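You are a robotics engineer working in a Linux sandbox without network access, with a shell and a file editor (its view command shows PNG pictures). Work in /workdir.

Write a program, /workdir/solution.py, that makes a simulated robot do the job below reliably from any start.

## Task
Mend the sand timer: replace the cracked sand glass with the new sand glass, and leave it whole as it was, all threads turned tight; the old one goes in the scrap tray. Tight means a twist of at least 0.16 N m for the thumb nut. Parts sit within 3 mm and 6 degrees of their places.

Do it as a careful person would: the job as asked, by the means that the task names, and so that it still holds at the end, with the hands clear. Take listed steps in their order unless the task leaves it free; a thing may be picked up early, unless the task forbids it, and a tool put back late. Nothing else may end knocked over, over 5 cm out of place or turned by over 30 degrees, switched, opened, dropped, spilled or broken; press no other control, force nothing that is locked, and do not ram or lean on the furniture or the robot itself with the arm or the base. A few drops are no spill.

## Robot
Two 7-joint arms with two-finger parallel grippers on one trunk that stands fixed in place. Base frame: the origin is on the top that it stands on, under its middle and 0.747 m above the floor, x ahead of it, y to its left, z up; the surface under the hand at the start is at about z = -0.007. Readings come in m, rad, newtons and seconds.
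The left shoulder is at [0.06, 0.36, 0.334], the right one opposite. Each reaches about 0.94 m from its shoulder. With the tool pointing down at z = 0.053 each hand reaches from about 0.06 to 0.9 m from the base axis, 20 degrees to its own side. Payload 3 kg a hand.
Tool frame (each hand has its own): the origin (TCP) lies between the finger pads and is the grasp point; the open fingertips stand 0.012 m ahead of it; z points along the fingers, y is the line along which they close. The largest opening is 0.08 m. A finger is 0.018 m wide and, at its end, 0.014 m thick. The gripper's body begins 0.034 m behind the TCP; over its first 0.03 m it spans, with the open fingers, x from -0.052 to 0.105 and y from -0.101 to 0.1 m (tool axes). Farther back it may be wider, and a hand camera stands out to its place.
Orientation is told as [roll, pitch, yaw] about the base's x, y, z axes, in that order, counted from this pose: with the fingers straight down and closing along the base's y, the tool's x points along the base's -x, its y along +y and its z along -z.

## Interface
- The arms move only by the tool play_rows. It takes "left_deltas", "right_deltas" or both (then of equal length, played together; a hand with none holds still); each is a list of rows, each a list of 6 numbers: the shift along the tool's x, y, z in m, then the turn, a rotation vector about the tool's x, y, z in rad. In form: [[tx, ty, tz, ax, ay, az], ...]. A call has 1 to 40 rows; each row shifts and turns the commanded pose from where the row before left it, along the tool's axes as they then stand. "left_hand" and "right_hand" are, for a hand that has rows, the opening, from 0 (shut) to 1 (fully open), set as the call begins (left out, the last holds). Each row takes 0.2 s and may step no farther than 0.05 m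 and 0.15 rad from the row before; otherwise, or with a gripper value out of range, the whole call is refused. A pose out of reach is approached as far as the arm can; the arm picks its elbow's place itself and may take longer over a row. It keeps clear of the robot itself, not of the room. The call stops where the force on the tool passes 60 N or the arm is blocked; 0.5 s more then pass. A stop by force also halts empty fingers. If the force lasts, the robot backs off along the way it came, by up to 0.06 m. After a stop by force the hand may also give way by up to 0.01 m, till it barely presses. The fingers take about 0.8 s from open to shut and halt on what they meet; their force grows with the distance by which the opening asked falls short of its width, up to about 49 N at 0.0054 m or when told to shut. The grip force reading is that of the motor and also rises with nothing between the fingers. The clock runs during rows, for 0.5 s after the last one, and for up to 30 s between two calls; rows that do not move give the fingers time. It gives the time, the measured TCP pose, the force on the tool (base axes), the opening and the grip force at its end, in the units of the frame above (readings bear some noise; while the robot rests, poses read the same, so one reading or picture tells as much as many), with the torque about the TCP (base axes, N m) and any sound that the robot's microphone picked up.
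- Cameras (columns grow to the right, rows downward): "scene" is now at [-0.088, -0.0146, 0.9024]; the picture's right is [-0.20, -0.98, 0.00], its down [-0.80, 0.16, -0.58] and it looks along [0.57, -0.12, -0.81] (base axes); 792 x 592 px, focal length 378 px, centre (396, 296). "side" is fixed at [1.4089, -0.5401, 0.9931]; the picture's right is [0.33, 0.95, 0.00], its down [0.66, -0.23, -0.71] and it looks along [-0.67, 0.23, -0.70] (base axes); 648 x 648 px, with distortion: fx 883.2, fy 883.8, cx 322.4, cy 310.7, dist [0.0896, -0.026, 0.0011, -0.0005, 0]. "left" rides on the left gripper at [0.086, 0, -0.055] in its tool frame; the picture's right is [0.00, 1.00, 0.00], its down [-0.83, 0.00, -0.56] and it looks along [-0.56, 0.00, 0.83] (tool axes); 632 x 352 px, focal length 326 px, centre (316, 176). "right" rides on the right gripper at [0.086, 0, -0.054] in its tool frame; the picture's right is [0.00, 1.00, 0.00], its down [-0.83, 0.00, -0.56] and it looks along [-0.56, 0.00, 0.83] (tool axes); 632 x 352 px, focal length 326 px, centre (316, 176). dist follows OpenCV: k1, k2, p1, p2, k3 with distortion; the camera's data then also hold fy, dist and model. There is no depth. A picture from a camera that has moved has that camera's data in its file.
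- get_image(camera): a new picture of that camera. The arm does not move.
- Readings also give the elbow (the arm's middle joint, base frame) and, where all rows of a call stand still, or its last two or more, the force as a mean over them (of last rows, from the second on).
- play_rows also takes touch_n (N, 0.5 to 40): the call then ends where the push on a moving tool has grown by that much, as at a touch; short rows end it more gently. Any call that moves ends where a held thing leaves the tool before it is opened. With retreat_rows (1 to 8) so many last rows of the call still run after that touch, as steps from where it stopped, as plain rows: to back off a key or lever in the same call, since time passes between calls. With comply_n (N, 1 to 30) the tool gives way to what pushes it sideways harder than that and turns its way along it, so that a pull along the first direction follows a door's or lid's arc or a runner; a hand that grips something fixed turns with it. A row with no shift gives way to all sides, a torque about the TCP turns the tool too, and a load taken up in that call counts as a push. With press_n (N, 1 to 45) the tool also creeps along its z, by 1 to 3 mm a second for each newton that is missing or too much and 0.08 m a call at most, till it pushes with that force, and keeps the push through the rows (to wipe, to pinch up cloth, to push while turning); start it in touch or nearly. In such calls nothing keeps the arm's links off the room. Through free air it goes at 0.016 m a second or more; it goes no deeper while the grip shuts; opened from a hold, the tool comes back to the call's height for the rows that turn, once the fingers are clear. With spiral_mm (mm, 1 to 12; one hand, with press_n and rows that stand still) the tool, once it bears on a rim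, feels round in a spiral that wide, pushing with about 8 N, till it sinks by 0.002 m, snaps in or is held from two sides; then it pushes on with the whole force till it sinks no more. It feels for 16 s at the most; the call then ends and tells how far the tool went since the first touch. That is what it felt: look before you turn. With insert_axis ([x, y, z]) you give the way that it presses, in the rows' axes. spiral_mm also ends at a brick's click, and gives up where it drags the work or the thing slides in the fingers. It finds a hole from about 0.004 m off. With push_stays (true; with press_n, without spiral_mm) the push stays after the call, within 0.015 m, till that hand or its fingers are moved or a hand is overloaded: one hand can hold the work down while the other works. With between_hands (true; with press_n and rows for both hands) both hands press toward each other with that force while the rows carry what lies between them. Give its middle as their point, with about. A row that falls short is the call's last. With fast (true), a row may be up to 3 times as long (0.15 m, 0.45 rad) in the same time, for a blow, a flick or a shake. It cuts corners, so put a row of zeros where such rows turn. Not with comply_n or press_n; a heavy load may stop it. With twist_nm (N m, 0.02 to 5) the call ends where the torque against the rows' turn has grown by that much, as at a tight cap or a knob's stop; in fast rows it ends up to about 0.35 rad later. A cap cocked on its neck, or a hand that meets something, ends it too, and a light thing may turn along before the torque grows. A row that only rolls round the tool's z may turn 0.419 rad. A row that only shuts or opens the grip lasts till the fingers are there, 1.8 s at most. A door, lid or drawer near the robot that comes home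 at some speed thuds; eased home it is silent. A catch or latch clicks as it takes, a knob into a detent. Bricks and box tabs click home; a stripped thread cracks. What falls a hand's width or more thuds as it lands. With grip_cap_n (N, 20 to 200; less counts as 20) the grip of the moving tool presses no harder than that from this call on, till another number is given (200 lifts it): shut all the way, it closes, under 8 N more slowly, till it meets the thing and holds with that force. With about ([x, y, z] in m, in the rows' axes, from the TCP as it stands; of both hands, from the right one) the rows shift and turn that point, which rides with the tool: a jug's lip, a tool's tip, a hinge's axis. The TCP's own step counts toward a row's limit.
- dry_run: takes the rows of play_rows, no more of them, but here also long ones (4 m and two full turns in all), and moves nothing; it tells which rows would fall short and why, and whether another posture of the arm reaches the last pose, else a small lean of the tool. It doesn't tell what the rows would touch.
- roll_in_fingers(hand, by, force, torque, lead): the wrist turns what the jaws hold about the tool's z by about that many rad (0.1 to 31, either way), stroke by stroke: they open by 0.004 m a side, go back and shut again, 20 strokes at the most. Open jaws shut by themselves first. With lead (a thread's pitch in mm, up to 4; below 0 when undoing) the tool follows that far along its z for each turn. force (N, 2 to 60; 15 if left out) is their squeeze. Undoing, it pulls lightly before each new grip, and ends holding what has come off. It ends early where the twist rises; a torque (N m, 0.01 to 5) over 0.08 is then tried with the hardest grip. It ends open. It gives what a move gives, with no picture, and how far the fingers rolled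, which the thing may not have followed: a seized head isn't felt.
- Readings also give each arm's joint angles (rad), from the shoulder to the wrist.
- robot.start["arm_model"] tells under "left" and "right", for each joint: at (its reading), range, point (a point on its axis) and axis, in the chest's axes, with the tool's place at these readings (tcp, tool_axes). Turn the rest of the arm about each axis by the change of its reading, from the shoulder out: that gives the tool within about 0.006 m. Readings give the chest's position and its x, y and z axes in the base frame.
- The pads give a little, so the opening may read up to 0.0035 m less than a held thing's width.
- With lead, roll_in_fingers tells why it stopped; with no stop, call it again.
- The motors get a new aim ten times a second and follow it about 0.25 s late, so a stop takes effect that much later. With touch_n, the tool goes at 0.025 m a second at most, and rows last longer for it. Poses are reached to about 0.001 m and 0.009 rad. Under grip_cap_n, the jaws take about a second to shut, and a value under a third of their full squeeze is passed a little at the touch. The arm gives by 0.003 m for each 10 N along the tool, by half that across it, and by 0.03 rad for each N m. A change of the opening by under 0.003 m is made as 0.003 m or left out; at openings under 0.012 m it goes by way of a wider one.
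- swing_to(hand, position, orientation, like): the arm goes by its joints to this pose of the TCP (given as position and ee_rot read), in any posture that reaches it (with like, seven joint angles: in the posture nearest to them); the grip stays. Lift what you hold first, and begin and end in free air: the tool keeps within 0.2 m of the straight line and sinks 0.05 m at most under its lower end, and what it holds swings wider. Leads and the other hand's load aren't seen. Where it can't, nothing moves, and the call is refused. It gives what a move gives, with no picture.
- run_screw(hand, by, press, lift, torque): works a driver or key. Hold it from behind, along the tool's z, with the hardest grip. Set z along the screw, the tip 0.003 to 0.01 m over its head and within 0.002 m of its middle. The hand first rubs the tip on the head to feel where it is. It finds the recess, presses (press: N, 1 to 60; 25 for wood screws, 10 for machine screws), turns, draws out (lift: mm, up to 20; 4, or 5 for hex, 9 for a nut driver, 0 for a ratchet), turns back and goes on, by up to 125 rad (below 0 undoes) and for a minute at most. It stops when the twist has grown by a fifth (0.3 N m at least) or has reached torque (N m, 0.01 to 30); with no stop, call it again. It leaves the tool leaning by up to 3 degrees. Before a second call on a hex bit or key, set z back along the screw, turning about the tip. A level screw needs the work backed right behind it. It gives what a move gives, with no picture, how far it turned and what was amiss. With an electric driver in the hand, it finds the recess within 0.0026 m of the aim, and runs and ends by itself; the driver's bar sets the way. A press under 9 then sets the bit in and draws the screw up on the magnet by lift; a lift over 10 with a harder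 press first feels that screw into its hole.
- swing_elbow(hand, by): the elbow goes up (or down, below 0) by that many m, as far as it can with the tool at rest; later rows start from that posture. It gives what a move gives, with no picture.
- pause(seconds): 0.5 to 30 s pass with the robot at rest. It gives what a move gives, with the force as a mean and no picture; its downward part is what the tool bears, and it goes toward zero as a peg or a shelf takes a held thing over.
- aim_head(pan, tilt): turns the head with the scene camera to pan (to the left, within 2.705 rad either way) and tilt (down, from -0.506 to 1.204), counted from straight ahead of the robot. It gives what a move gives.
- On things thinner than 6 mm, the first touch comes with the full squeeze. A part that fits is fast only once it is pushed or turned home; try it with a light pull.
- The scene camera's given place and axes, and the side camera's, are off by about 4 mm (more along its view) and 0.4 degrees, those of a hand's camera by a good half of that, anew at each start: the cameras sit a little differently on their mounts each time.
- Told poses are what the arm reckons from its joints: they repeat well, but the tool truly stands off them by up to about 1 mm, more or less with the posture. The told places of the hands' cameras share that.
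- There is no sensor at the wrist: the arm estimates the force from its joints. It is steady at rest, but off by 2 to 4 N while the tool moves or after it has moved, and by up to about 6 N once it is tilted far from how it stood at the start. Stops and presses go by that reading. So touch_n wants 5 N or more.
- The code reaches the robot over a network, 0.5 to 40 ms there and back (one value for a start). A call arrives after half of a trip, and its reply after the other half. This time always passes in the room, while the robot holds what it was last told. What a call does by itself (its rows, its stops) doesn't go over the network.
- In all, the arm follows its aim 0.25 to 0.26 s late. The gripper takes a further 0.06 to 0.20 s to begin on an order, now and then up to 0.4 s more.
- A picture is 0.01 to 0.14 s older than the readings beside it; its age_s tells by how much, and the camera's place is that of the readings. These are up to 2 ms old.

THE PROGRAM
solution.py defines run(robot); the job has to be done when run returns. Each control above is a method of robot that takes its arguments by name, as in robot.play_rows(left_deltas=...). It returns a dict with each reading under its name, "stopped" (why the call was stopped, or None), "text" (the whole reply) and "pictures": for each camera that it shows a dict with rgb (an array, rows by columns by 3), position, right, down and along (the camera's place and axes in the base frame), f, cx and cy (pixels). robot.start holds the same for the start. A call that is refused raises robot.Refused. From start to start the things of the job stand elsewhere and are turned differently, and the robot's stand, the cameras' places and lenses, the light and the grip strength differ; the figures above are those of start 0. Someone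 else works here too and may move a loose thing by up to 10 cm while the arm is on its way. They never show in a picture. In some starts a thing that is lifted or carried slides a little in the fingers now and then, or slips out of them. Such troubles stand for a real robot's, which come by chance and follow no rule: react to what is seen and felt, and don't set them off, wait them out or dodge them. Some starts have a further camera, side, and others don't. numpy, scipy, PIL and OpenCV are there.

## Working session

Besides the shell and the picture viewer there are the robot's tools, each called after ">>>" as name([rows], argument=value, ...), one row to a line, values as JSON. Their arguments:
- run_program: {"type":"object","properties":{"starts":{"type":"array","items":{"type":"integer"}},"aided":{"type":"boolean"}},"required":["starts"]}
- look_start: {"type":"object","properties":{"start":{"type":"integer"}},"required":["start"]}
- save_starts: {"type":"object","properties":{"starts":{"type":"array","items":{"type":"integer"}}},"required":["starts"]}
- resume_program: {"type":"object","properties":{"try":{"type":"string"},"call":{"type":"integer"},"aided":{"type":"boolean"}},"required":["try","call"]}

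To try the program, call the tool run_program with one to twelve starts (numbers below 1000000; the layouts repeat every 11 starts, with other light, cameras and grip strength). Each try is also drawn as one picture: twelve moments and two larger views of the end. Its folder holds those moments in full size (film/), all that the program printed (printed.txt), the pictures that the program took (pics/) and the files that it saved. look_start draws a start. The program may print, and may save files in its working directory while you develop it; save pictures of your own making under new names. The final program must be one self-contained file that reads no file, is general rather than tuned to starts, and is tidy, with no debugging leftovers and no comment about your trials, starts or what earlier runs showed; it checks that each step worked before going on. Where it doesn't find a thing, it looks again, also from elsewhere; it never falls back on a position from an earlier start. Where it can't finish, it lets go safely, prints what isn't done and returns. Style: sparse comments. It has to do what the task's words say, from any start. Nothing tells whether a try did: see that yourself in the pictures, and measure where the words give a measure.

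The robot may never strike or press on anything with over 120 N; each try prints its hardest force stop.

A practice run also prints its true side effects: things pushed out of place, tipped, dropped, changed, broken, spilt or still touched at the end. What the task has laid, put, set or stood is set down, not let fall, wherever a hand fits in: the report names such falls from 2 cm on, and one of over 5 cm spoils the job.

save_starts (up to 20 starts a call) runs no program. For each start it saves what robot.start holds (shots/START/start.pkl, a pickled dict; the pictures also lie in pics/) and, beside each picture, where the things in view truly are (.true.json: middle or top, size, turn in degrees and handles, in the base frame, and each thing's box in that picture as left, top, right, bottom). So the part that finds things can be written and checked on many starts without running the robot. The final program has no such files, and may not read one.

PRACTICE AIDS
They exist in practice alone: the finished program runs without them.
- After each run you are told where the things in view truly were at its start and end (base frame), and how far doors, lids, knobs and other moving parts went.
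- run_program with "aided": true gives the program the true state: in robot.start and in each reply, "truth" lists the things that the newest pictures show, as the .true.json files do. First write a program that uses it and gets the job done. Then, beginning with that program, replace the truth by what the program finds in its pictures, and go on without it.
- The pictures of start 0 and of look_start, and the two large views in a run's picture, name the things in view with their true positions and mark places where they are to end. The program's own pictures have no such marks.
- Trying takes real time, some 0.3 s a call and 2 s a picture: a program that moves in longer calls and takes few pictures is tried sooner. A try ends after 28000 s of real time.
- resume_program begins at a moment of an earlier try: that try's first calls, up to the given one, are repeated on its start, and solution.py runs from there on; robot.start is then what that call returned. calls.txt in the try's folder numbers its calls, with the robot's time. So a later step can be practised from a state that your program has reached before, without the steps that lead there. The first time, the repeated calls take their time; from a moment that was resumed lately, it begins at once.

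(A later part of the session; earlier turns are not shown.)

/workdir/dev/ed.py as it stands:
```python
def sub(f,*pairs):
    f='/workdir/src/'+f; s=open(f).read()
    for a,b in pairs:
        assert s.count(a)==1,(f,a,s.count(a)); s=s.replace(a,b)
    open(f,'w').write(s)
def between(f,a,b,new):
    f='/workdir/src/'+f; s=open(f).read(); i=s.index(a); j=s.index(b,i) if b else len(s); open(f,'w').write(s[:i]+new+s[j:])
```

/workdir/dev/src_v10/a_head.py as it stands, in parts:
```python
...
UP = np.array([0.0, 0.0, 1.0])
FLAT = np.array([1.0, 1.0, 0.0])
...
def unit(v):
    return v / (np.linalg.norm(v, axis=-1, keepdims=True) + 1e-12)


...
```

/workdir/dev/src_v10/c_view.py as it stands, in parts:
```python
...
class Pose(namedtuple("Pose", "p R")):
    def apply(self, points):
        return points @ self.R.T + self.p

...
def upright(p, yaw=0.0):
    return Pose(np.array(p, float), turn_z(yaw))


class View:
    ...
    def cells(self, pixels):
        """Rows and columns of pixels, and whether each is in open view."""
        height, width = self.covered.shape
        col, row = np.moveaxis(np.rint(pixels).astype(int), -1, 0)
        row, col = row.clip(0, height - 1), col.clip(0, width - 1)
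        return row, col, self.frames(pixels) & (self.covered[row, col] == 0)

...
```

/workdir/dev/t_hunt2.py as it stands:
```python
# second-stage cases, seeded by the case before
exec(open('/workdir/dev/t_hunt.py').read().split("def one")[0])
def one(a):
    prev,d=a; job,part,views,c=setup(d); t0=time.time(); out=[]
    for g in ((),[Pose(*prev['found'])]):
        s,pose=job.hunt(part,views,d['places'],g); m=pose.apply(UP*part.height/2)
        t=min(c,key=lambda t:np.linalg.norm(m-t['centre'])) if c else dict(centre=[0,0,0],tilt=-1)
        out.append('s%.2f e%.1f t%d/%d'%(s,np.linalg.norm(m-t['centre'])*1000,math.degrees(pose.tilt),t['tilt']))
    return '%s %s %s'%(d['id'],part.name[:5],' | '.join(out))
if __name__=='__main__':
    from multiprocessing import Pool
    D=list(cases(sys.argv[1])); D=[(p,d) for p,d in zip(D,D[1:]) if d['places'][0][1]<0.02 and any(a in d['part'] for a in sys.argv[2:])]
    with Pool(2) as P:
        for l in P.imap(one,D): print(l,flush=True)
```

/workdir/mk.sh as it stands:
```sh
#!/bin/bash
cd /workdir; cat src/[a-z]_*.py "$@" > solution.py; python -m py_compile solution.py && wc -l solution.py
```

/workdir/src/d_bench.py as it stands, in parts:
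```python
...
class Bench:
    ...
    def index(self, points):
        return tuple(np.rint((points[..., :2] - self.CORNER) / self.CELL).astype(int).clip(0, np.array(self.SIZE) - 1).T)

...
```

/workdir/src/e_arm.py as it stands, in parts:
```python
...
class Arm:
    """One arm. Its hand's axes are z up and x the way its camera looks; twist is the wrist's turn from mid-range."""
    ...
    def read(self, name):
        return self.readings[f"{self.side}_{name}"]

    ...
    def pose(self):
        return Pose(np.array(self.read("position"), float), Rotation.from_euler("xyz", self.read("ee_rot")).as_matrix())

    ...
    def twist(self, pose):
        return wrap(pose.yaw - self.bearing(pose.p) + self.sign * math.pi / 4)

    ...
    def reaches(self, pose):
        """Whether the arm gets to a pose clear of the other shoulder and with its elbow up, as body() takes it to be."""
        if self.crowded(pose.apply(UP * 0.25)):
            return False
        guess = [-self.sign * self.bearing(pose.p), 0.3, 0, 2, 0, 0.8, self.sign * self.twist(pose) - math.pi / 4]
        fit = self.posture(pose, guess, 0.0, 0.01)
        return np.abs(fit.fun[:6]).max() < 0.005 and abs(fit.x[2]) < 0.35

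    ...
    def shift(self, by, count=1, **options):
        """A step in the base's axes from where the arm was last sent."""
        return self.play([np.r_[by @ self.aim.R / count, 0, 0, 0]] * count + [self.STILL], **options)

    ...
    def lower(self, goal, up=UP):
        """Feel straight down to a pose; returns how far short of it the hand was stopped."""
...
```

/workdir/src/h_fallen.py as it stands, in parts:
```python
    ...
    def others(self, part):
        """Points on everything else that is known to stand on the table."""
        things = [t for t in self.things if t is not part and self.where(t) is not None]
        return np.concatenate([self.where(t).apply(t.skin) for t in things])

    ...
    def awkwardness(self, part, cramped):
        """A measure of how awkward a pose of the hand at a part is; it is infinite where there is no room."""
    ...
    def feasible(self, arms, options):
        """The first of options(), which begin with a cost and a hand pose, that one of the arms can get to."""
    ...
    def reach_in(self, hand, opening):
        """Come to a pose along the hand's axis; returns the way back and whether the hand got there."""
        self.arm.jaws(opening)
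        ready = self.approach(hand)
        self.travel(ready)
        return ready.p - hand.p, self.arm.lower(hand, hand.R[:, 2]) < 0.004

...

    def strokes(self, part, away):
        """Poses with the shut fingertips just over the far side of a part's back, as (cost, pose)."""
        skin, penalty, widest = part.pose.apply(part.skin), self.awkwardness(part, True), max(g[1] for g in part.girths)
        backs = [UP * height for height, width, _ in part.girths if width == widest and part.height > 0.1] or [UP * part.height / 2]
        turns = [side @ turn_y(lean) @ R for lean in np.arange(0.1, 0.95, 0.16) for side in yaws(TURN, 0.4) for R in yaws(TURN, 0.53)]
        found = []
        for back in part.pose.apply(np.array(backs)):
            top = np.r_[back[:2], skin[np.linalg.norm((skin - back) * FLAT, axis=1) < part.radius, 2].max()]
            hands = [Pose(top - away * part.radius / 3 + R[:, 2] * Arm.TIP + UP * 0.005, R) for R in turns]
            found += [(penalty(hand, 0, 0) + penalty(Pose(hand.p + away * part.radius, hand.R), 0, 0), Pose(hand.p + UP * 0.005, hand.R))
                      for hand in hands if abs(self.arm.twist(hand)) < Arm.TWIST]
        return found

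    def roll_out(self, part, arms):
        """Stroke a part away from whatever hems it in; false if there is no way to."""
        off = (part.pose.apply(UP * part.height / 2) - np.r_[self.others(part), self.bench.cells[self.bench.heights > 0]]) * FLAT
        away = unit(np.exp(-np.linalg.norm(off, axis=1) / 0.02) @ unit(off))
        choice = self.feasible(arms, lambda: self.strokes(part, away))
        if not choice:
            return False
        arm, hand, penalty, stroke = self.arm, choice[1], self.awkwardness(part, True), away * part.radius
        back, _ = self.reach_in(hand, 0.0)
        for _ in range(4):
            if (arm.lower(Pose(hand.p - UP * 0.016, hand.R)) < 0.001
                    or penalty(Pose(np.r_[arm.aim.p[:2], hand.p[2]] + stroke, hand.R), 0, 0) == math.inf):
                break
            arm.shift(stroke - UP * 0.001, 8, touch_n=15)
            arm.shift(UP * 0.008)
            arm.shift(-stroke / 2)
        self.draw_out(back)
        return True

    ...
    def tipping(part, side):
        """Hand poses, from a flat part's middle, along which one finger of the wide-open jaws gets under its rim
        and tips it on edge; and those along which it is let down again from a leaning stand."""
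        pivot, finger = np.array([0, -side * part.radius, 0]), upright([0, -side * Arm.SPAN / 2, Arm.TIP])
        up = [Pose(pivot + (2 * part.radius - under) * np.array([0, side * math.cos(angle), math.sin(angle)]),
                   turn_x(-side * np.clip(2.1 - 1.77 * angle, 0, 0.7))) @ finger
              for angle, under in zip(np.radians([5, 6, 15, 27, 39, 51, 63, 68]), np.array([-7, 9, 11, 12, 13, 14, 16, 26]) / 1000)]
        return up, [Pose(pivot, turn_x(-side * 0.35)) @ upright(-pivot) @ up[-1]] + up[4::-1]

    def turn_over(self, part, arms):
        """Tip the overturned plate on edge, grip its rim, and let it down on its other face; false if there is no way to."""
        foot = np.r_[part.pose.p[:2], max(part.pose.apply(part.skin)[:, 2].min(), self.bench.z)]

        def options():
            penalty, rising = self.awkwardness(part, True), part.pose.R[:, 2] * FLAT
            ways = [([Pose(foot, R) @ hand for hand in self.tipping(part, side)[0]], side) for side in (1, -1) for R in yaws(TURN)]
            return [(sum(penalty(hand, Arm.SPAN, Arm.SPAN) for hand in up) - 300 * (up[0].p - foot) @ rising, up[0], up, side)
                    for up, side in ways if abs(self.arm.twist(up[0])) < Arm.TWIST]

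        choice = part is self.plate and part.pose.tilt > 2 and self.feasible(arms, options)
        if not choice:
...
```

View /tmp/m.png

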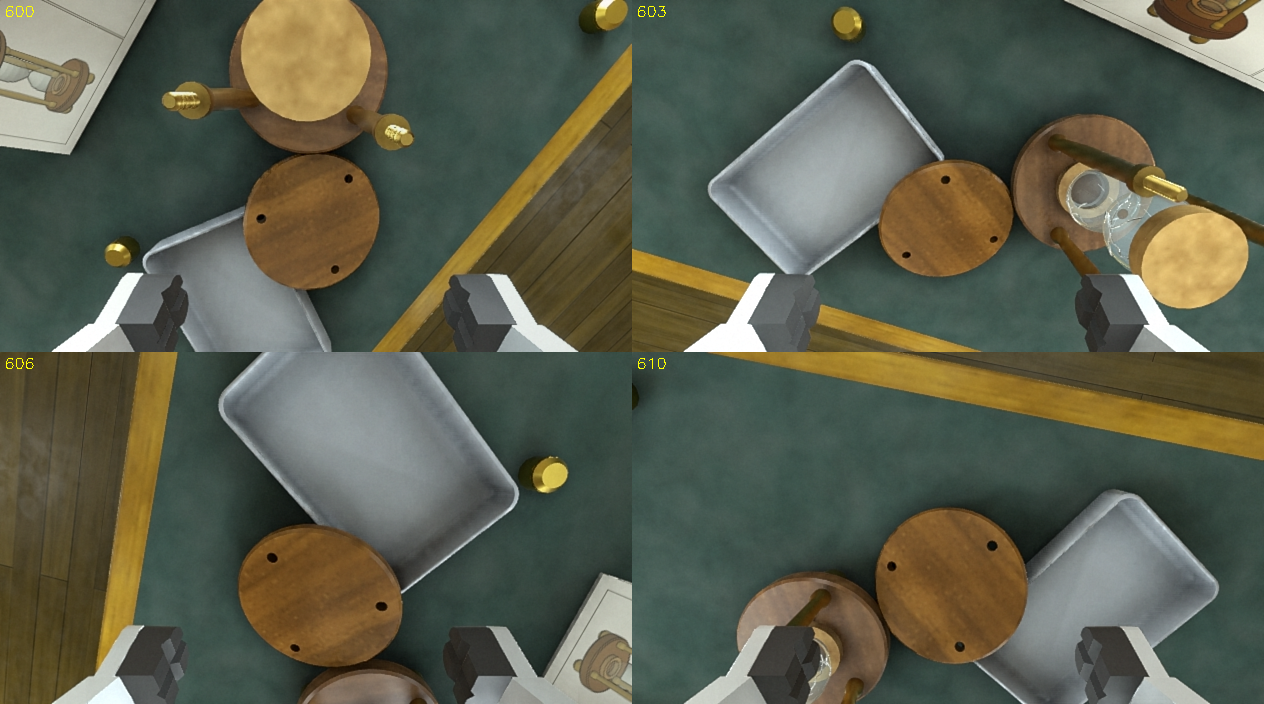

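```bash
cd /workdir; export OMP_NUM_THREADS=1 OPENBLAS_NUM_THREADS=1; python - <<'E'
exec(open('/workdir/dev/ed.py').read())
sub('h_fallen.py',
("    def strokes(self, part, away):\n","    def strokes(self, part, stroke):\n"),
('''            hands = [Pose(top - away * part.radius / 3 + R[:, 2] * Arm.TIP + UP * 0.005, R) for R in turns]
            found += [(penalty(hand, 0, 0) + penalty(Pose(hand.p + away * part.radius, hand.R), 0, 0), Pose(hand.p + UP * 0.005, hand.R))
''','''            hands = [Pose(top - stroke / 3 + R[:, 2] * Arm.TIP + UP * 0.005, R) for R in turns]
            found += [(penalty(hand, 0, 0) + penalty(upright(stroke) @ hand, 0, 0), upright(UP * 0.005) @ hand)
'''))
between('h_fallen.py',"        off = (part.pose.apply(UP * part.height / 2) - np.r_[self.others(part)","            arm.shift(stroke - UP * 0.001",
'''        bench, middle = self.bench, part.pose.apply(UP * part.height / 2)
        off = (middle - np.r_[self.others(part), bench.cells[(bench.heights > 0) | (bench.edge == 0)]]) * FLAT
        stroke = unit(np.exp(-np.linalg.norm(off, axis=1) / 0.02) @ unit(off)) * min(part.radius, 0.025)
        choice = self.feasible(arms, lambda: self.strokes(part, stroke))
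        if not choice:
            return False
        arm, hand, penalty = self.arm, choice[1], self.awkwardness(part, True)
        back, _ = self.reach_in(hand, 0.0)
        for _ in range(1 if middle[2] > bench.z + 0.1 else 4):
            end = Pose(np.r_[arm.aim.p[:2], hand.p[2]] + stroke, hand.R)
            if (bench.edge[bench.index(end.p)] < 0.03 or penalty(end, 0, 0) == math.inf
                    or arm.lower(Pose(hand.p - UP * 0.016, hand.R)) < 0.001):
                break
''')
sub('h_fallen.py',
('''              for angle, under in zip(np.radians([5, 6, 15, 27, 39, 51, 63, 68]), np.array([-7, 9, 11, 12, 13, 14, 16, 26]) / 1000)]
''','''              for angle, under in zip(np.radians([4.7, 5.2, 15, 27, 39, 51, 63, 68]),
                                      np.array([-7, 7, 12, 14, 15, 16, 18, 26]) / 1000)]
'''),
("max(part.pose.apply(part.skin)[:, 2].min(), self.bench.z)]\n","max(part.pose.apply(part.skin)[:, 2].min() - 0.003, self.bench.z)]\n"),
('''                    for up, side in ways if abs(self.arm.twist(up[0])) < Arm.TWIST]
''','''                    for up, side in ways
                    if abs(self.arm.twist(up[0])) < Arm.TWIST and (up[0].p - foot) @ rising > -0.003 and self.arm.reaches(up[-1])]
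'''))
E
./mk.sh; python dev/t_hunt.py '055_start8[58]' c0834 c0882 c0964 c1008 c0729 c0753 c0794 2>&1 | tail -3; cat dev/mkresume.py dev/m_resume.py dev/t_roll.py
```

```text
1953 solution.py
    raise value
AttributeError: 'Job' object has no attribute 'found'
import sys,pickle,json,zlib,base64,numpy as np
run,case=sys.argv[1:3]
d=pickle.load(open(f'/workdir/runs/{run}/case{int(case):04d}.pkl','rb'))
L=lambda p: None if p is None else [np.array(x).tolist() for x in p]
s=dict(poses={k:L(v) for k,v in d['poses'].items()},fitted={k:float(v) for k,v in d['fitted'].items()},z=float(d['z']),side=d['side'],part=d['part'],found=L(d['found']),
       room=np.round(d['room'].astype(float),3).tolist(),heights=np.round(d['heights'].astype(float),3).tolist(),mounts=json.load(open(f'/workdir/runs/{run}/mounts.json')))
blob=base64.b64encode(zlib.compress(json.dumps(s).encode())).decode()
open('/workdir/dev/m_resume.py','w').write(f'''
import zlib, base64
S = json.loads(zlib.decompress(base64.b64decode("{blob}")))
def restore(job):
    P = lambda p: p and Pose(np.array(p[0]), np.array(p[1]))
    by = {{t.name: t for t in job.things}}
    for k, v in S['poses'].items(): by[k].pose = P(v)
    job.fitted = {{by[k]: v for k, v in S['fitted'].items()}}
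    b = job.bench = Bench.__new__(Bench); b.z = S['z']; b.room = np.array(S['room']); b.heights = np.array(S['heights'])
    b.edge = ndimage.distance_transform_edt(ndimage.binary_closing(b.room > 0, disc(15))) * b.CELL
    b.cells = np.stack(np.meshgrid(*map(np.arange, b.SIZE), [0], indexing="ij"), -1)[:, :, 0] * b.CELL + np.r_[b.CORNER, b.z]
    for a in job.arms:
        a.mount = P(S['mounts'][a.side]); a.calibrated = bool(np.abs(a.mount.p).max() > 0)
        if a.side == S['side']: job.arm = a
    job.home = job.frame.pose
    part = by[S['part']]; part.astray = True; part.pose = P(S['found'])
    return part
def main(job):
    part = restore(job)
    try: {sys.argv[3]}
    finally: job.persist(job.unload); job.persist(job.leave); print(job.undone())
''')

import zlib, base64
S = json.loads(zlib.decompress(base64.b64decode("eJztne2So7a2hm+lq39nUggQH7mV1PyYnemdmTpJZqqnU7vOSe17PwKJ9pKXJAQIjK03lXo8bWMQQutBn/if5+/ffrz8eP7l6Z/nt69/vryqf/36a/GzbEpRNE3ZVqKQdd3+9FT8XLSF6FvRVF1dVm1d1z89fVDvFlVdkP9E/fEntYvhk67pi76uetF3ddu3cthJ36s9D/+LthdF0Y87Hr7xwfWZby/jN9TL+G+9W/u/jx/VFs8/fnv99P3p7fXT/06nVZS9UOfWtrJsmkqfQVmKTghRlOqU+qqSbei8hs0rUXWFVPkiuq6rxsO3dds1nay6Sh1B1tZZOT7j+/hw+cJ0VkK9o0/j+6fXlx9P//r26fXzdCJlIfuyrVWiu1aKbvhKVRai6tuybotOtiJ8fdQHZVGWTdd3pRRVWw0ZO16DvlWJFLJqGlF2JLNdn/BdsGvzfhZv374/ff/j09uLOYW6adWp1yrRdd+oPegiJloppXopZdNXhQydgiDX/3JQcf2GnYrf/v6ujv/X33/8Mfzx+um3/3n5/PT7H59+/Li8/dfLf97f0qWm79XVUkWkalQxHIOhbIXsVGDU6h0hW12Oi1rSQtg1JqutotmNBUz83KjsVKdeSdl2Kvvky4eifU+5/2O+L//J/vvr64+3p7cvf//5L3Vub++nU7Sd6OtSfb3py8aEmcpWVaQaUQl1lZsmXHj6vlYFUF2rWsWRGBMhClWQZdOoYi37QpVvGgTOD9lO3EFg/1eamHj57dtfn9m51fV4pLJVBbWQohz3KUp1xpUqp2VdNVKV0xlxiabuVcnsVYAVsuvHa6su5hC8fdE2rWw6O8LZZ86dhEL87cvXV8fZlEVVFVUh1HVWBWE8qJAqWgqlx0KVPSWQKnyhWrW5utyl7Lq2kfUYZeprVaf8o96plC6sc3F9xvfhPZX/jqXu7e3l83hLuQ6wcUsTg+rfw9b/p/7pPIHhIn/9PNji+fXr71/entUbSoRD3hCXDMf79vdfn9+vfysKUVadulNUQilmTJ0c4rIWqrCrmKqGEj+4q1I3NqUYFV3FcJNp3u9bRaH02Xcq2tWuSqnOe1Kj+k/lStMWpainUlT0TaVulWrPZdEJFVXvd7N+iF4l/Uq0jRFEIRt1oxmuobq0sjNJEaKqB7u0artWts2UtcP7KmCaSn2pl2IozuaIfa3uY8o8lbq1GNHr46k7iwq0thHmFvj67dufJm+ILQEAeEBc14sBAHhEINIBIAcg0gEgByDSbYgTEwD2ABwwwIo33UFdnowmWfAMcATghQE6JkwYmhc9FF2dgNOo+KHqAbIH3DCAusFEpR5eraNpvlBZO+Esd937Bk4CIvkBZA/oYQDXg45KPfGsNi96K3+kRt7i7apJQ/dtjuSjnZB4uSzQEEkoHAGMgCMG+BxRW3f8yopurwrmOghq6+sd3fVkDP2X0YOZy6Y3NHOMpaBbJCI0AXgATQzwacKErUsMMzLwH8Xu/XTWKxyWaHSyGr2PJhGNbaZKkpUm9EkABpDEAG93hK0HhxhWHCZUpXBZQn9kpsd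vp/EM/ABEIHs/uKLV2ahIGzQRkjB60JuYSkSrX7pVNH7Qu9XH0AfUR095esC9A2LQdIph39to4Mi1dXM3t/pWv3T6pY9mZ30d9QYgHtnrYYQ1BeKg8b7w2Im+u+s7vU7QGOvCgaI3lQPbBnrPpr5hah+mLnLVaNr7TIE7QfYycNbmj7pnJhGC+X6vv9SZJ4CYDkd7tEMfwhocgREACzDCyGNrBuzAYRu05vav3+ut1oP5o6QvnX4xXRAxFQS0GgAL0MLI/bsX547NzTANVur3TCugs3oWOusPs4Wkb6IrAVgHmGHkLWLE4aSIcUozHmHi3vrDfKT3gaEHYA0ghJHH3y1Xjkw6ZzkJ6yPHXAW9I71XfQh61re/CMBpACGMvEloRI9IhmZEC+sjU5tghAyAeUAGI28XGjOdCfod1/KpqIVXkAAwD0hg5C071GYWcrqWaq1dtw0PAG7AA4y3OP7cUk3nGs2Vz42BBoBrZK+Bm2LROkx7odXiZ8phJBHwAhq4JbwamIlZ75MZfOTSgAgAAzjglvA6gLy/NkrDVgByBqL+ltgz6gHAAQT8jRCaD6D/0J+QjQEgCRD0hyL6mUb6D/0J+c7DA+2Po4DIPwquPrbAAoHcYx8djwcA0X8UXAuCXM9CxlNBbj0LMyMg/A/A/Dx/a+IuVvaeYApmRoAD9kVsKx+Tc+0c8/svp7w4AjBAYvhn1rjCP+rn0nKxwGymzf3oBLANkEFiWHczTZcFlv+06uOXd0dFwKnOWTUAqwEfJAaf0mP3AwYa/jF8ZDiyzu47FVZGkq0fP2+OAFyQGN41fuQdFODZ7EL36UGAANIhYlgARXkm96IelZLxUOp+gAnSIfCs0FBBhg949vFKFIZVdgU8kAQRzwIkxO+ERGRf3ONPULdKC/ggCWarBNMTP82vCOmP0F64zsHlD0OxRxTyzLuEgA+2IrpqYB7+i58QWpCrMbzND9A9MiCFDYiYT+j8KQH83uB+2Q8pbAJ8kLAsRv/YkP6oQUMi5cVA8yEB4IOVpS9eBa4fJjS/XTr93iAaEqkuCx2bQJ6tBrQQW+Ciny8ScIL+9vR7xit/uzxqEmNu8F8d53xmLHJYhkw1saBHy1H+KFOYotO/eT79hHGgrRHwhmPNw9Lp0A8RNf4L5lwU4c9K1DoikLU/4pcfOUugpuu5JtHm6PX2vd6ka+gmU9Nk1iOONZXLF1itFM/pEKsP12VzZuui2t3dZNPOgFYW/BSR85fMzKxo6zcN430yVkgEfWtq1My7xfWbizSBUUu418rolEvA1jnFdQUdObx6Sey2Dtfb5+pmQDJRU4ADQjFTKuwfVI7Wi/69ZfNi3ozSTeAnnmkiHQqamewcJagVi8+3NMSWBVQ61dh5bWe53nyuEunPtBRNK2/z/G6cBP94VyM56HSNNfpij9VGmEdU9CXGQyU90HRYkwiaML+bZn5wOspci56Fs6klt81f6fxjX2E7/yNrn3G/ApayiM/9QtjJFAUdOXTU+Og0j6nz6DfN+I/p1TV9MyEPlYRBJ1k7NoeZDmrepMlyeSrMRRZbUtta2wRM4rJtBkqRebdZZOsfvGA8x/AZTOQ1UcsZko5ViTHDTLqzeNzALaDWeqEbmM3Jbt7HrqR1QHN4miSXoMKM1NeKKtfaBmIKicX28iSjoC+3nK04V0+0Nc1TdrSVoKEZDXWUIeOYSo9pio1fEIVRiv5LX2jbQJWkL7aPavplk0y94/fDmIMKmpKApsKMlNiiGtfGtmIKlR1KS3U1KV+714BiCvz8A1RvoSQ4KMpBxjPWiNWVbrQ4Cksck02MWox99GdGO7rUTi+Tizr6BfN1s7PJSTU9LEmJ2099kMvstajCtbqNuMhhi/qKd6djvPQUImJF/6qtSt873kxQUbyKTOsq5Bz95qQe/YXS1Hg0dWNLh46oe+ulpJtU9MtmV5OUauugNCHcUF5Eq2tNNWt1+zAgsOjZ1jejHeBnewirq0pk/7yuw+QBMyVMGjS0VEOGTuGYZhf1SKXfq4xp9F/aLbKxXugGZvPpy3S300Gs/m2/nsKMkNfCitbWpqHLYivXg92ArlbPCdeyumpF9mP/aAPYaafkZwETrTOR8YDlHKvKM6lHv1nriJf6L31nF3oq0PQirU3MF8zXJzE11oFKcvCApsKMlFhsfWtDA9E2malCmbbcafp/r4vQPSznClWErIy1e+P0dvpLydMO72zxjmWFSTGmqaXflHpDPa9E6PgRjd5EzwCaXsybZhPzBWk32BrrQIIePeCkMCONtaiStaZVaKpM8+tdyUW7XfOGF6DY1V8HpzZc0g/MWZhmu2ms9pN5MXUYSyI6Vlu9RUdo3mrpxuarU73H7NbUkEyPdcA/dZDL7LSo9rSi2WeuwzT3Sb8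saGaRK3qOUrTw57h2N1B0FachQQDvHFhiNnvHSMP4RG87aUXvpPPQfDxtLOiOGrNzfbypEhRQkgwyVlhrKk/LJPWere+zB/ZuUcV32Mzswl2YQj0m8zo6oJE4m9jp+YwkHqCgnS/EDgpq19EYS+91cpG03pw3UxNkrLeWVasWVqVIPl5yd+pgJlcgYQDYd3/GVUv5I2oU+o+AiFxDSvsu15hpb0E9+yG+CmrdiDt6k45qfxk9rKPRiJGKUYypJm1mrLmW1a+i61Qk2471D/le3Fhy5OjyTEzTPwIjSJFjdQvLOWd0yYeF9kN0JdTMVNEvHe2fmPpNp/aEEZHpETZxZ3c2r6MJeBP+KezGOeu7ZbWteXOd1EWRK9ydR10a36HFYyVNzYppgDP0VQHjH5uPnumD7OSvpJqZcWYVmBlI1tFlRnamlRYm2IyhnOPv62gs5xxZS8U0+nMKriJbxGjpoB6i+YLgX/NOvrC4l8j5wxhXky0jHy2XdPkupXVI51P8bzFOAEXNrhwzk1fMyLOZH03XeU09ta5piuuY3necaQw467hpoE/QM5vWpNDq6PGDZzM3K8Jlioq88dlzyWOfUpd0XS+loIeUNDEmabeZowVBLZ9ETWkizVSrLG2tY3LZcabRX6TgphmYFT2vaemuzvnDphDFN8QWHXTxLc8o2LRjbUHNPjhk7Spfl4Csg1gJmJ7gtyI7NgNOWuCkK7iXm21hcsNxJnHeIquZz82xzFlNmWtVTJN1Ns31+KYb8l5VmhY85S7JMwvc1qGHcT/R74DGtRcQU+QafE7TUWKaIqZPSttpOdJLjjOJ9paL7bgKkr/H1+kjV4/KoiOvLEqm1Wo6MwXNgasW3raHGITUQw9z9YwtsgFqSTtjcT3bR9Nda4qWCa6YxVXH6O0KaWy31me7dyKF6kKaga5duweFfLKTj8x1rmmRcS4a3vhAg1nluMsw+S5stDPiy8/6i7yO6/UmrJeobbcob6PZaDqSjr3RS3tVDaI7DP2wCikE+wsp+PC7NI82iChadoEg34KQTiOkrXXgdVxtOCu2D6nUbbdawqIfvqIxv7yy4vAbNGRkZIZyjdVLkofrH2uw+CLBQMdjprzG01myt3C10qxqxREVueRt0/1F1Lgy1x7jWnH0zR5yrjNe/oSDpTXXxFm/EpDPiiFSTVflfgtXy8xqyxxRZ0vYEqVVtv3dY8943Xrs7ebZm67OPNjnRtC5dzWrZAvt/s7tXCs0qxPliBpbwoanrTJykD0FlGjiwCr/LGilJh8+3XfixHJkpR9WZDbRNf6yhWtdJqyXqG1vU0njdFnscSs/K5qo2/vYWJfbHhMkViJX+SSgYy7KFq51WWm9RG27qa6WrsHpt1iKobBlPT9UFXspaHVTNXkvm0NwZ3lMXX5C2oJkMtNcqTT7JWrbTVW2dE3OGZmtmx20Zgjsaj4gTQPZ23oDbW2tJuxs4xT05fYPAYeCDsUmV8U9OiJBVS1dU3OBvWar/r7Qn535E1q5NXvoGc1Zu1zbRk3Yu8aZsL9tCyCa84L6I2qjW7ciFwtqkVYCBtN/OapNjv6wNVZJ2PpM2G/GmbInbQtglRxx4zbgrEZmjWVsQp0x93iLWI8kb0Km6wPjTN8rtgWQCbAMW+SzbFf2HAZHP3jc47tC/tipOZiuA4tzrksL9gByhBXW3h7rqP6k653u2cRL1+/EGaUhNFiAfLCkizntwZYy8fQDygXOQQUCyA5JJZA0NYm51DGoHwDAXSNJx81mIOQBIAcg0gEgByDSASAHINIBIAcg0gEgByDSASAHINIBIAcg0gEgByDSASAHINIBIAcg0gEgByDSASAHINIBIAcg0gEgByDSASAHINIBIAcg0gEgByDSASAHINIBIAcg0gEgByDSASAHINIBIAcg0gEgByDSASAHINIBIAcg0gEgByDSASAHINIBIAcg0gEgByDSASAHINIBIAcg0gEgByDSASAHINIBIAcg0gEgByDSASAHINIBIAcg0gEgByDSASAHINIBIAcg0gEgByDSASAHINIBIAd8VKH+/OXl6+9f3n48//L0K8IeAB4euMEDQA5ApANADkCkA0AOQKQDQA5ApANADkCkA0AOQKQDQA5ApANADkCkb0U5Uo5sB4oR49uiGlmPlBeeINlApkDEL8EYzMUYxkUzshtIY1xHtw79fmA5flqOXyrHeC+7NTzB6QMPBkT/PG4Z83ABsC9ggCB0dX6Mb1/w64p8OPjHT6EA4IyAAoJgLfpijHKhHaCb9MQB4+ZGAaM3ytEbaYMfIgCSAg4IQtf+ww4Yw1zowByhuVsF4CEcYE5CZ5K4eXJyBzTgw3kbAnfsgZlTIlYwmUuyH9gdsIEP1AbhNgGpD2gP7NwaeFwbcDO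QbB53osWAWsRegA8c8A0P0JGBYNPgQCHcmxZWnqVWgjaybrP15PLAD2kBK9jgLYVgf6FpKow4UAIZaoGyvmS9drRRBOZjJQO88A5aRyCdiNYowSH9Aw9shl1OX1fiSIXOaKK++eneOSCHCaZxcFdCmJPDWdWye45QX2jdwxcbkJ8ldNEZoUnsYA0q6AbDnZriTiomB2UOUb+50FodumO5vH2hvB88tjB0UdCFg4mCri0i/Y1eaTSk7J1ADj6a9O8wh5ooZD8H3SDbmssFNzrR5QY6icQjSoSqg05jykUjJUnsGZJzj6RikZciY0oShlWgEz4nig93kHCk06MOmSq9nYLMSTp/au+G7vkcumRBLI+sE3116Zgpn2U9YqFPbjS3YoFJLmdiEn7+StQ9kk4Gqd8zHj2y73h4oehJGGuEQudtnriTtbjcM3WbrTzBdJIsyKaR0IpLvnhIpejWjk8p/HEQnjlep3eKPmfSwDcfVrdPWmJKckHOkB7O8lJ6ME0tF610lwu9VCunHA++nPIZUnOkVcwFOmcrtL1OpzFMRwpkHsjWK3yw5z68Qoxyztjazyv6wo3viN0GxZORtEZNAStJUazSlPcT48HMwod92FL4Ox9FLkjS8lRLe7l0p0hbvGbohMkcNJO3XCS52lwufFD5BHIxXcv52KUlV+F+7RJjmkecXPeQfuFjzMQvfEiIrdw/pV6sZ43wetUZAgdcSlop08Xw0Z5y8jiCCc9iCRrmPmbFWYY5/LFm4O6s3wsgn4F3t8hFMGxWCx8q8gjmBNPkhGCJPeQ3FMDbysbxgKa71M0jS2bpPBdimdPMcymoZYLPYztNbQtMzOpywa15NHc0yv1omkk6ne5W49OSnIQuXSzdDUmxr+aVT/OpJWf9qHU6OrFGFwqyZP/8ynl80egL4RPNTSfCtISkNkzXrLA+JTrY7ms/0XQ37EiUZ4ig7W5pyFnX5PqdIZ17kE467C5F+twj4I9pGjZ2vWDKne/ZTrRQ8zDlQUy3l4wsLIJnEvGbV1bquXYoeWoaRt+ZUJ5BLzQ3K3LldA6QTc5giLSkfvU9auZU1nkc1wTnycy4Rt8auGsqQu4dnzvot8oQ9RFnzUmagb5qWec5DUqeiIqRi4mfEu0O8tWZeEysqxvydpH0ZPFFLqYDVWcGaXQ4HHsGZaTSTXnJAD4D5wTOycQ0S2fk8QgN64PcRG2YYk8ZM24Q/QNe/DQ692GvE8fPk56t79P4ilLNtg+7hjuFm27eKSYnNOvLp9ZFPIMjUtXtaPaw1RaneOLVQxgmekQ7rBhfhcCGVawpW0Za3OlTzmJRknPx/fwHPRnJjsrT0bJ0e5TkOM91tSSSibw1GtGiXCeWmuQOedy+OIMi0qqGG12QXCKzpG/4JCxo5po+f/AtJbmCvGxTrr2o4Y4adkqcPHE+Ifnk5KsvebQUcjLraA9XEbd6xWTNJcOK43uVaJ1jvz1T0ZC8s0QjScaQ8nQEHtQxnkdO+QKShlDYHKWHwk3TKbQFvtPq3CfnI00stxA3Utha3EiUXNDUVEw4DiywCr8Kl4wxmdSSzCOX8dC+E9qdtHerieUjzUGSaweNiD+QY8KTZkgZDPvmurRewRReyo4x5T2COsZnmjBJBoSygvJ6O+qmcN2I0teg8zXWuFKo8LnkI5QiCStSWLTijtcLrajtXI2JkAztsdnHNBn4xRNqEcpoWXHllIz7nF1JSGVDj+xLIz2PoIS8Z09zz1cz8tWSro0V7kDyeSXYAOIJptlSk+JRkiy9bLLj9KGIlgyfwB3TsPIZhvWNO+RNs5eIpiNlJuVg1ENLhgcaL42+O17tYeXhcedZesjTxFMfoySeF572GSWr9pANiMuYa3xtNuqnaKfw68Sc4oA13LXdNuHgJ9ULnSF0zQgfreO7XDZRyFGHofVLj2Bqkndb8HBy4cHlEwffnoaq8PDEoMmMMRCPQr5l2NXhqhHdni2UGBFoms20edZ55Bp80sy6TtloofBYJ/U5x8Ccbwh/1UA+b2iSjKaS3nS7fCCjUPrCZE2xexT4z5rnnK+y5qvucC/zGY+eis7O0nBg5skdvN4SnqsdlAetk9CKglZn/b45AbdFcETNVyGhLR4iaprbvCtqER7CHRfkaYVE2earzVTs355Qph/6mlM+RwR3nAR8aiC941MnxMzEjqgDsEaF1Tak7R3CsCK4LngHiae6kUYaD+YLYCdENeBiOmd87cTdQB5VQbs7Y5YyRNzpw72avHlAO7J5t7NPDT5BcE2w5h/380JNwBBActBKCf/3sbW+mdVRvHrAhUDo8ILvls5aALTdRleq8xF1LoQYOXAp8UoEtXTMdYAegIeH1YgnM+fcC62oB/jKgpjpK+OB+f1bxybtEyKL+CxyD0Q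4gYuBN+uiqmxwApAHrFXWdLIbebTDzEQ2vn4quvFPrXA94kC2vg5u7+yW6Dku/MAz46gwApAR+OQ0HVq+NYrh9/lkhujOQH9Y8qnJLTuMe3A5aohorp4AIQDZ4TJ5g08E5qsC+cKmVffqxbV3Pt9Yuo8SP2A8OwwEHQAZwzMd3mpd0IDnCohe9rKul499le7AZwA+05Z+FzYAAC/4tFH2bDc269MT/kvv0IvgG88tPQfiLP2HhggAoPCvu9Otg3c4Kua+JcjJRRCGL/ihAABYBnqbpZOtwqv/YlYFzkZjGvDDQAAAsAVaBzqyfMt9fe/zEYNDZmBhzBAAEsM345q2Gnzrdk+w2gZBDwCr4Ftly98/2Zp8xDwAbEQgmk8Q4hcg2AEgByDSASAHINIBIAcg0gEgByDSASAHINIBIAcg0gEgByDSASAHINIBIAcg0gEgByDSASAHINIBIAcg0gEgByDSASAHINIBIAcg0gEgByDSASAHINIBIAcg0gEgByDSASAHINIBIAcg0gEgByDSASAHINIBIAcg0gEgByDSASAHINIBIAcg0gEgByDSASAHINIBIAcg0gEgByDSASAHINIBIAcg0gEgByDSASAHINIBIAcg0gEgByDSASAHINIBIAcg0gEgByDSASAHINIBIAcg0gEgByDSASAHINIBIAcg0gEgByDSASAHINIBIAcg0gEgByDSASAHINIBIAcg0gEgByDSASAHINIBIAcg0gEgByDSASAHINIBIAcg0gEgByDSASAHINIBIAcg0gEgByDSASAHINIBIAcg0gEgByDSASAHINIBIAd8VKH+/Oe3v/96+/H8y9M/z3+8/PtN/ePXIfyLou37tijqrm/qQtSi/enpQ/Vz1bd1XdZFK2VR9n3z8qFoxn0VleyLvpF12ZZVVXfNoBG1o374rymasuxlX8la7WXYWrRlJ3pZlpWUopXC7KQshVCHFHVVN6Kte+Mitblo2qbvCiHUftpq2HrYcSdL0fVt2Yq+1XuQQnZ92fa1SnTRyGEHH8ye+74SQxKrohImGWprKYRom06drGy79/2qc+zUaZZl130cs+n16+9fLpmj0t3ITiVoOIG6L03yRVUVvajKrhRF1fbD2erU13UlSlFLdeRSdjRrenVmom0rdSImTUVbNypz6raqRNOonNY7UaejsnU4PZXmqijllDfD9rIZ/lNXq2n7cjqJXnbqE7Unlc1m32XbVW1Xdyp3ZNGqy/qeP2r3Ql3WshZlV42pNFdEfaNrxPCO6IshkdM1FSpDi66TtVQ59N///j/aBQC9")))
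def restore(job):
    P = lambda p: p and Pose(np.array(p[0]), np.array(p[1]))
    by = {t.name: t for t in job.things}
    for k, v in S['poses'].items(): by[k].pose = P(v)
    job.fitted = {by[k]: v for k, v in S['fitted'].items()}
    b = job.bench = Bench.__new__(Bench); b.z = S['z']; b.room = np.array(S['room']); b.heights = np.array(S['heights'])
    b.edge = ndimage.distance_transform_edt(ndimage.binary_closing(b.room > 0, disc(15))) * b.CELL
    b.cells = np.stack(np.meshgrid(*map(np.arange, b.SIZE), [0], indexing="ij"), -1)[:, :, 0] * b.CELL + np.r_[b.CORNER, b.z]
    for a in job.arms:
        a.mount = P(S['mounts'][a.side]); a.calibrated = bool(np.abs(a.mount.p).max() > 0)
        if a.side == S['side']: job.arm = a
    job.home = job.frame.pose
    part = by[S['part']]; part.astray = True; part.pose = P(S['found'])
    return part
def main(job):
    part = restore(job)
    try: job.turn_over(part, [job.arm]); job.persist(job.recover, part)
    finally: job.persist(job.unload); job.persist(job.leave); print(job.undone())
exec(open('/workdir/dev/t_mc.py').read().split("def best")[0])
import json,sys
exec(open('/workdir/dev/m_resume.py').read().split('def main')[0])
job=scene(int(sys.argv[1])%11); view=job.bench.view; part=restore(job); job.bench.view=view
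print(part.name,part.pose.apply(UP*part.height/2).round(3), part.pose.R[:,2].round(2),'frame',job.frame.pose.p.round(3))
def ri(h,o): print('   reach',job.arm.side,h.p.round(3),'axis',h.R[:,2].round(2),'twist %.1f'%job.arm.twist(h),o); raise KeyError
job.reach_in=ri
fp=job.free_place
def f(*a):
    r=fp(*a); print('   spot',r and r.p.round(3)); return r
job.free_place=f
for way in (job.turn_over,job.pick_up,job.roll_out):
    t0=time.time()
    try: r=way(part,sorted(job.arms,key=lambda a:a.side!=S['side']))
    except KeyError: r=True
    print(way.__name__,r,'%ds'%(time.time()-t0))
```

```bash
cd /workdir; export OMP_NUM_THREADS=1 OPENBLAS_NUM_THREADS=1; sed -i "s/b.room = np.array(S\['room'\]);/b.room = np.array(S['room']); b.untried = np.ones(b.SIZE);/" dev/mkresume.py
python dev/t_hunt2.py '055_start8[458]' cup | awk '{print $1,$7,$8,$9}' | paste - - - 
for rc in "78 1427" "86 1316"; do set -- $rc; c=$(head -$2 runs/055_start$1/log.txt | grep get_image | tail -1 | awk '{print $2}'); echo $1 $c; python dev/mkresume.py 055_start$1 $c "pass"; python dev/t_roll.py $1; done; grep -n "HUNT 1" runs/055_start87/log.txt | tail -3
```

```text
055s84c0772 s0.88 e2.1 t6/6	055s84c0838 s0.92 e1.7 t0/0	055s85c0756 s0.11 e553.3 t176/-1
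055s85c0783 s0.39 e589.5 t5/-1	055s85c0807 s0.44 e845.5 t90/0	055s85c0834 s0.27 e293.9 t179/-1
055s85c0898 s0.29 e504.2 t177/-1	055s85c0964 s0.32 e504.2 t179/-1	055s85c1008 s0.29 e504.4 t179/-1
055s85c1065 s0.26 e819.1 t179/0	055s85c1103 s0.30 e825.1 t18/0	055s85c1156 s0.22 e800.7 t179/0
055s85c1189 s0.21 e806.4 t19/0	055s85c1239 s0.28 e788.0 t179/0	055s85c1276 s0.25 e794.1 t18/0
055s85c1319 s0.25 e791.9 t18/0	055s88c0729 s1.01 e560.7 t179/-1	055s88c0767 s1.03 e0.9 t89/90
055s88c0805 s1.08 e1.1 t0/0	055s88c1032 s1.08 e1.2 t0/0	
78 660
top plate [ 0.646 -0.112  0.011] [-0.01 -0.   -1.  ] frame [ 0.44  -0.202 -0.003]
   spot [ 0.64  -0.2   -0.003]
   reach right [ 0.611 -0.09   0.042] axis [-0.54  0.35  0.76] twist -0.2 0.08
turn_over True 0s
pick_up False 0s
   reach right [ 0.654 -0.107  0.047] axis [ 0.09 -0.04  1.  ] twist -0.0 0.0
roll_out True 1s
86 610
top plate [ 0.511 -0.145  0.007] [-0.14 -0.26 -0.95] frame [ 0.435 -0.057 -0.01 ]
turn_over False 0s
pick_up False 0s
   reach right [ 0.505 -0.141  0.058] axis [ 0.  -0.1  1. ] twist 0.3 0.0
roll_out True 1s
617:  HUNT 1 first s0.86 e0.6 t176/180 r24 z170 2s
```

```bash
cd /workdir; rm -rf dev/src_v11; cp -r src dev/src_v11; ./mk.sh; python -m pyflakes solution.py 2>/dev/null
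```

```text
1953 solution.py
```

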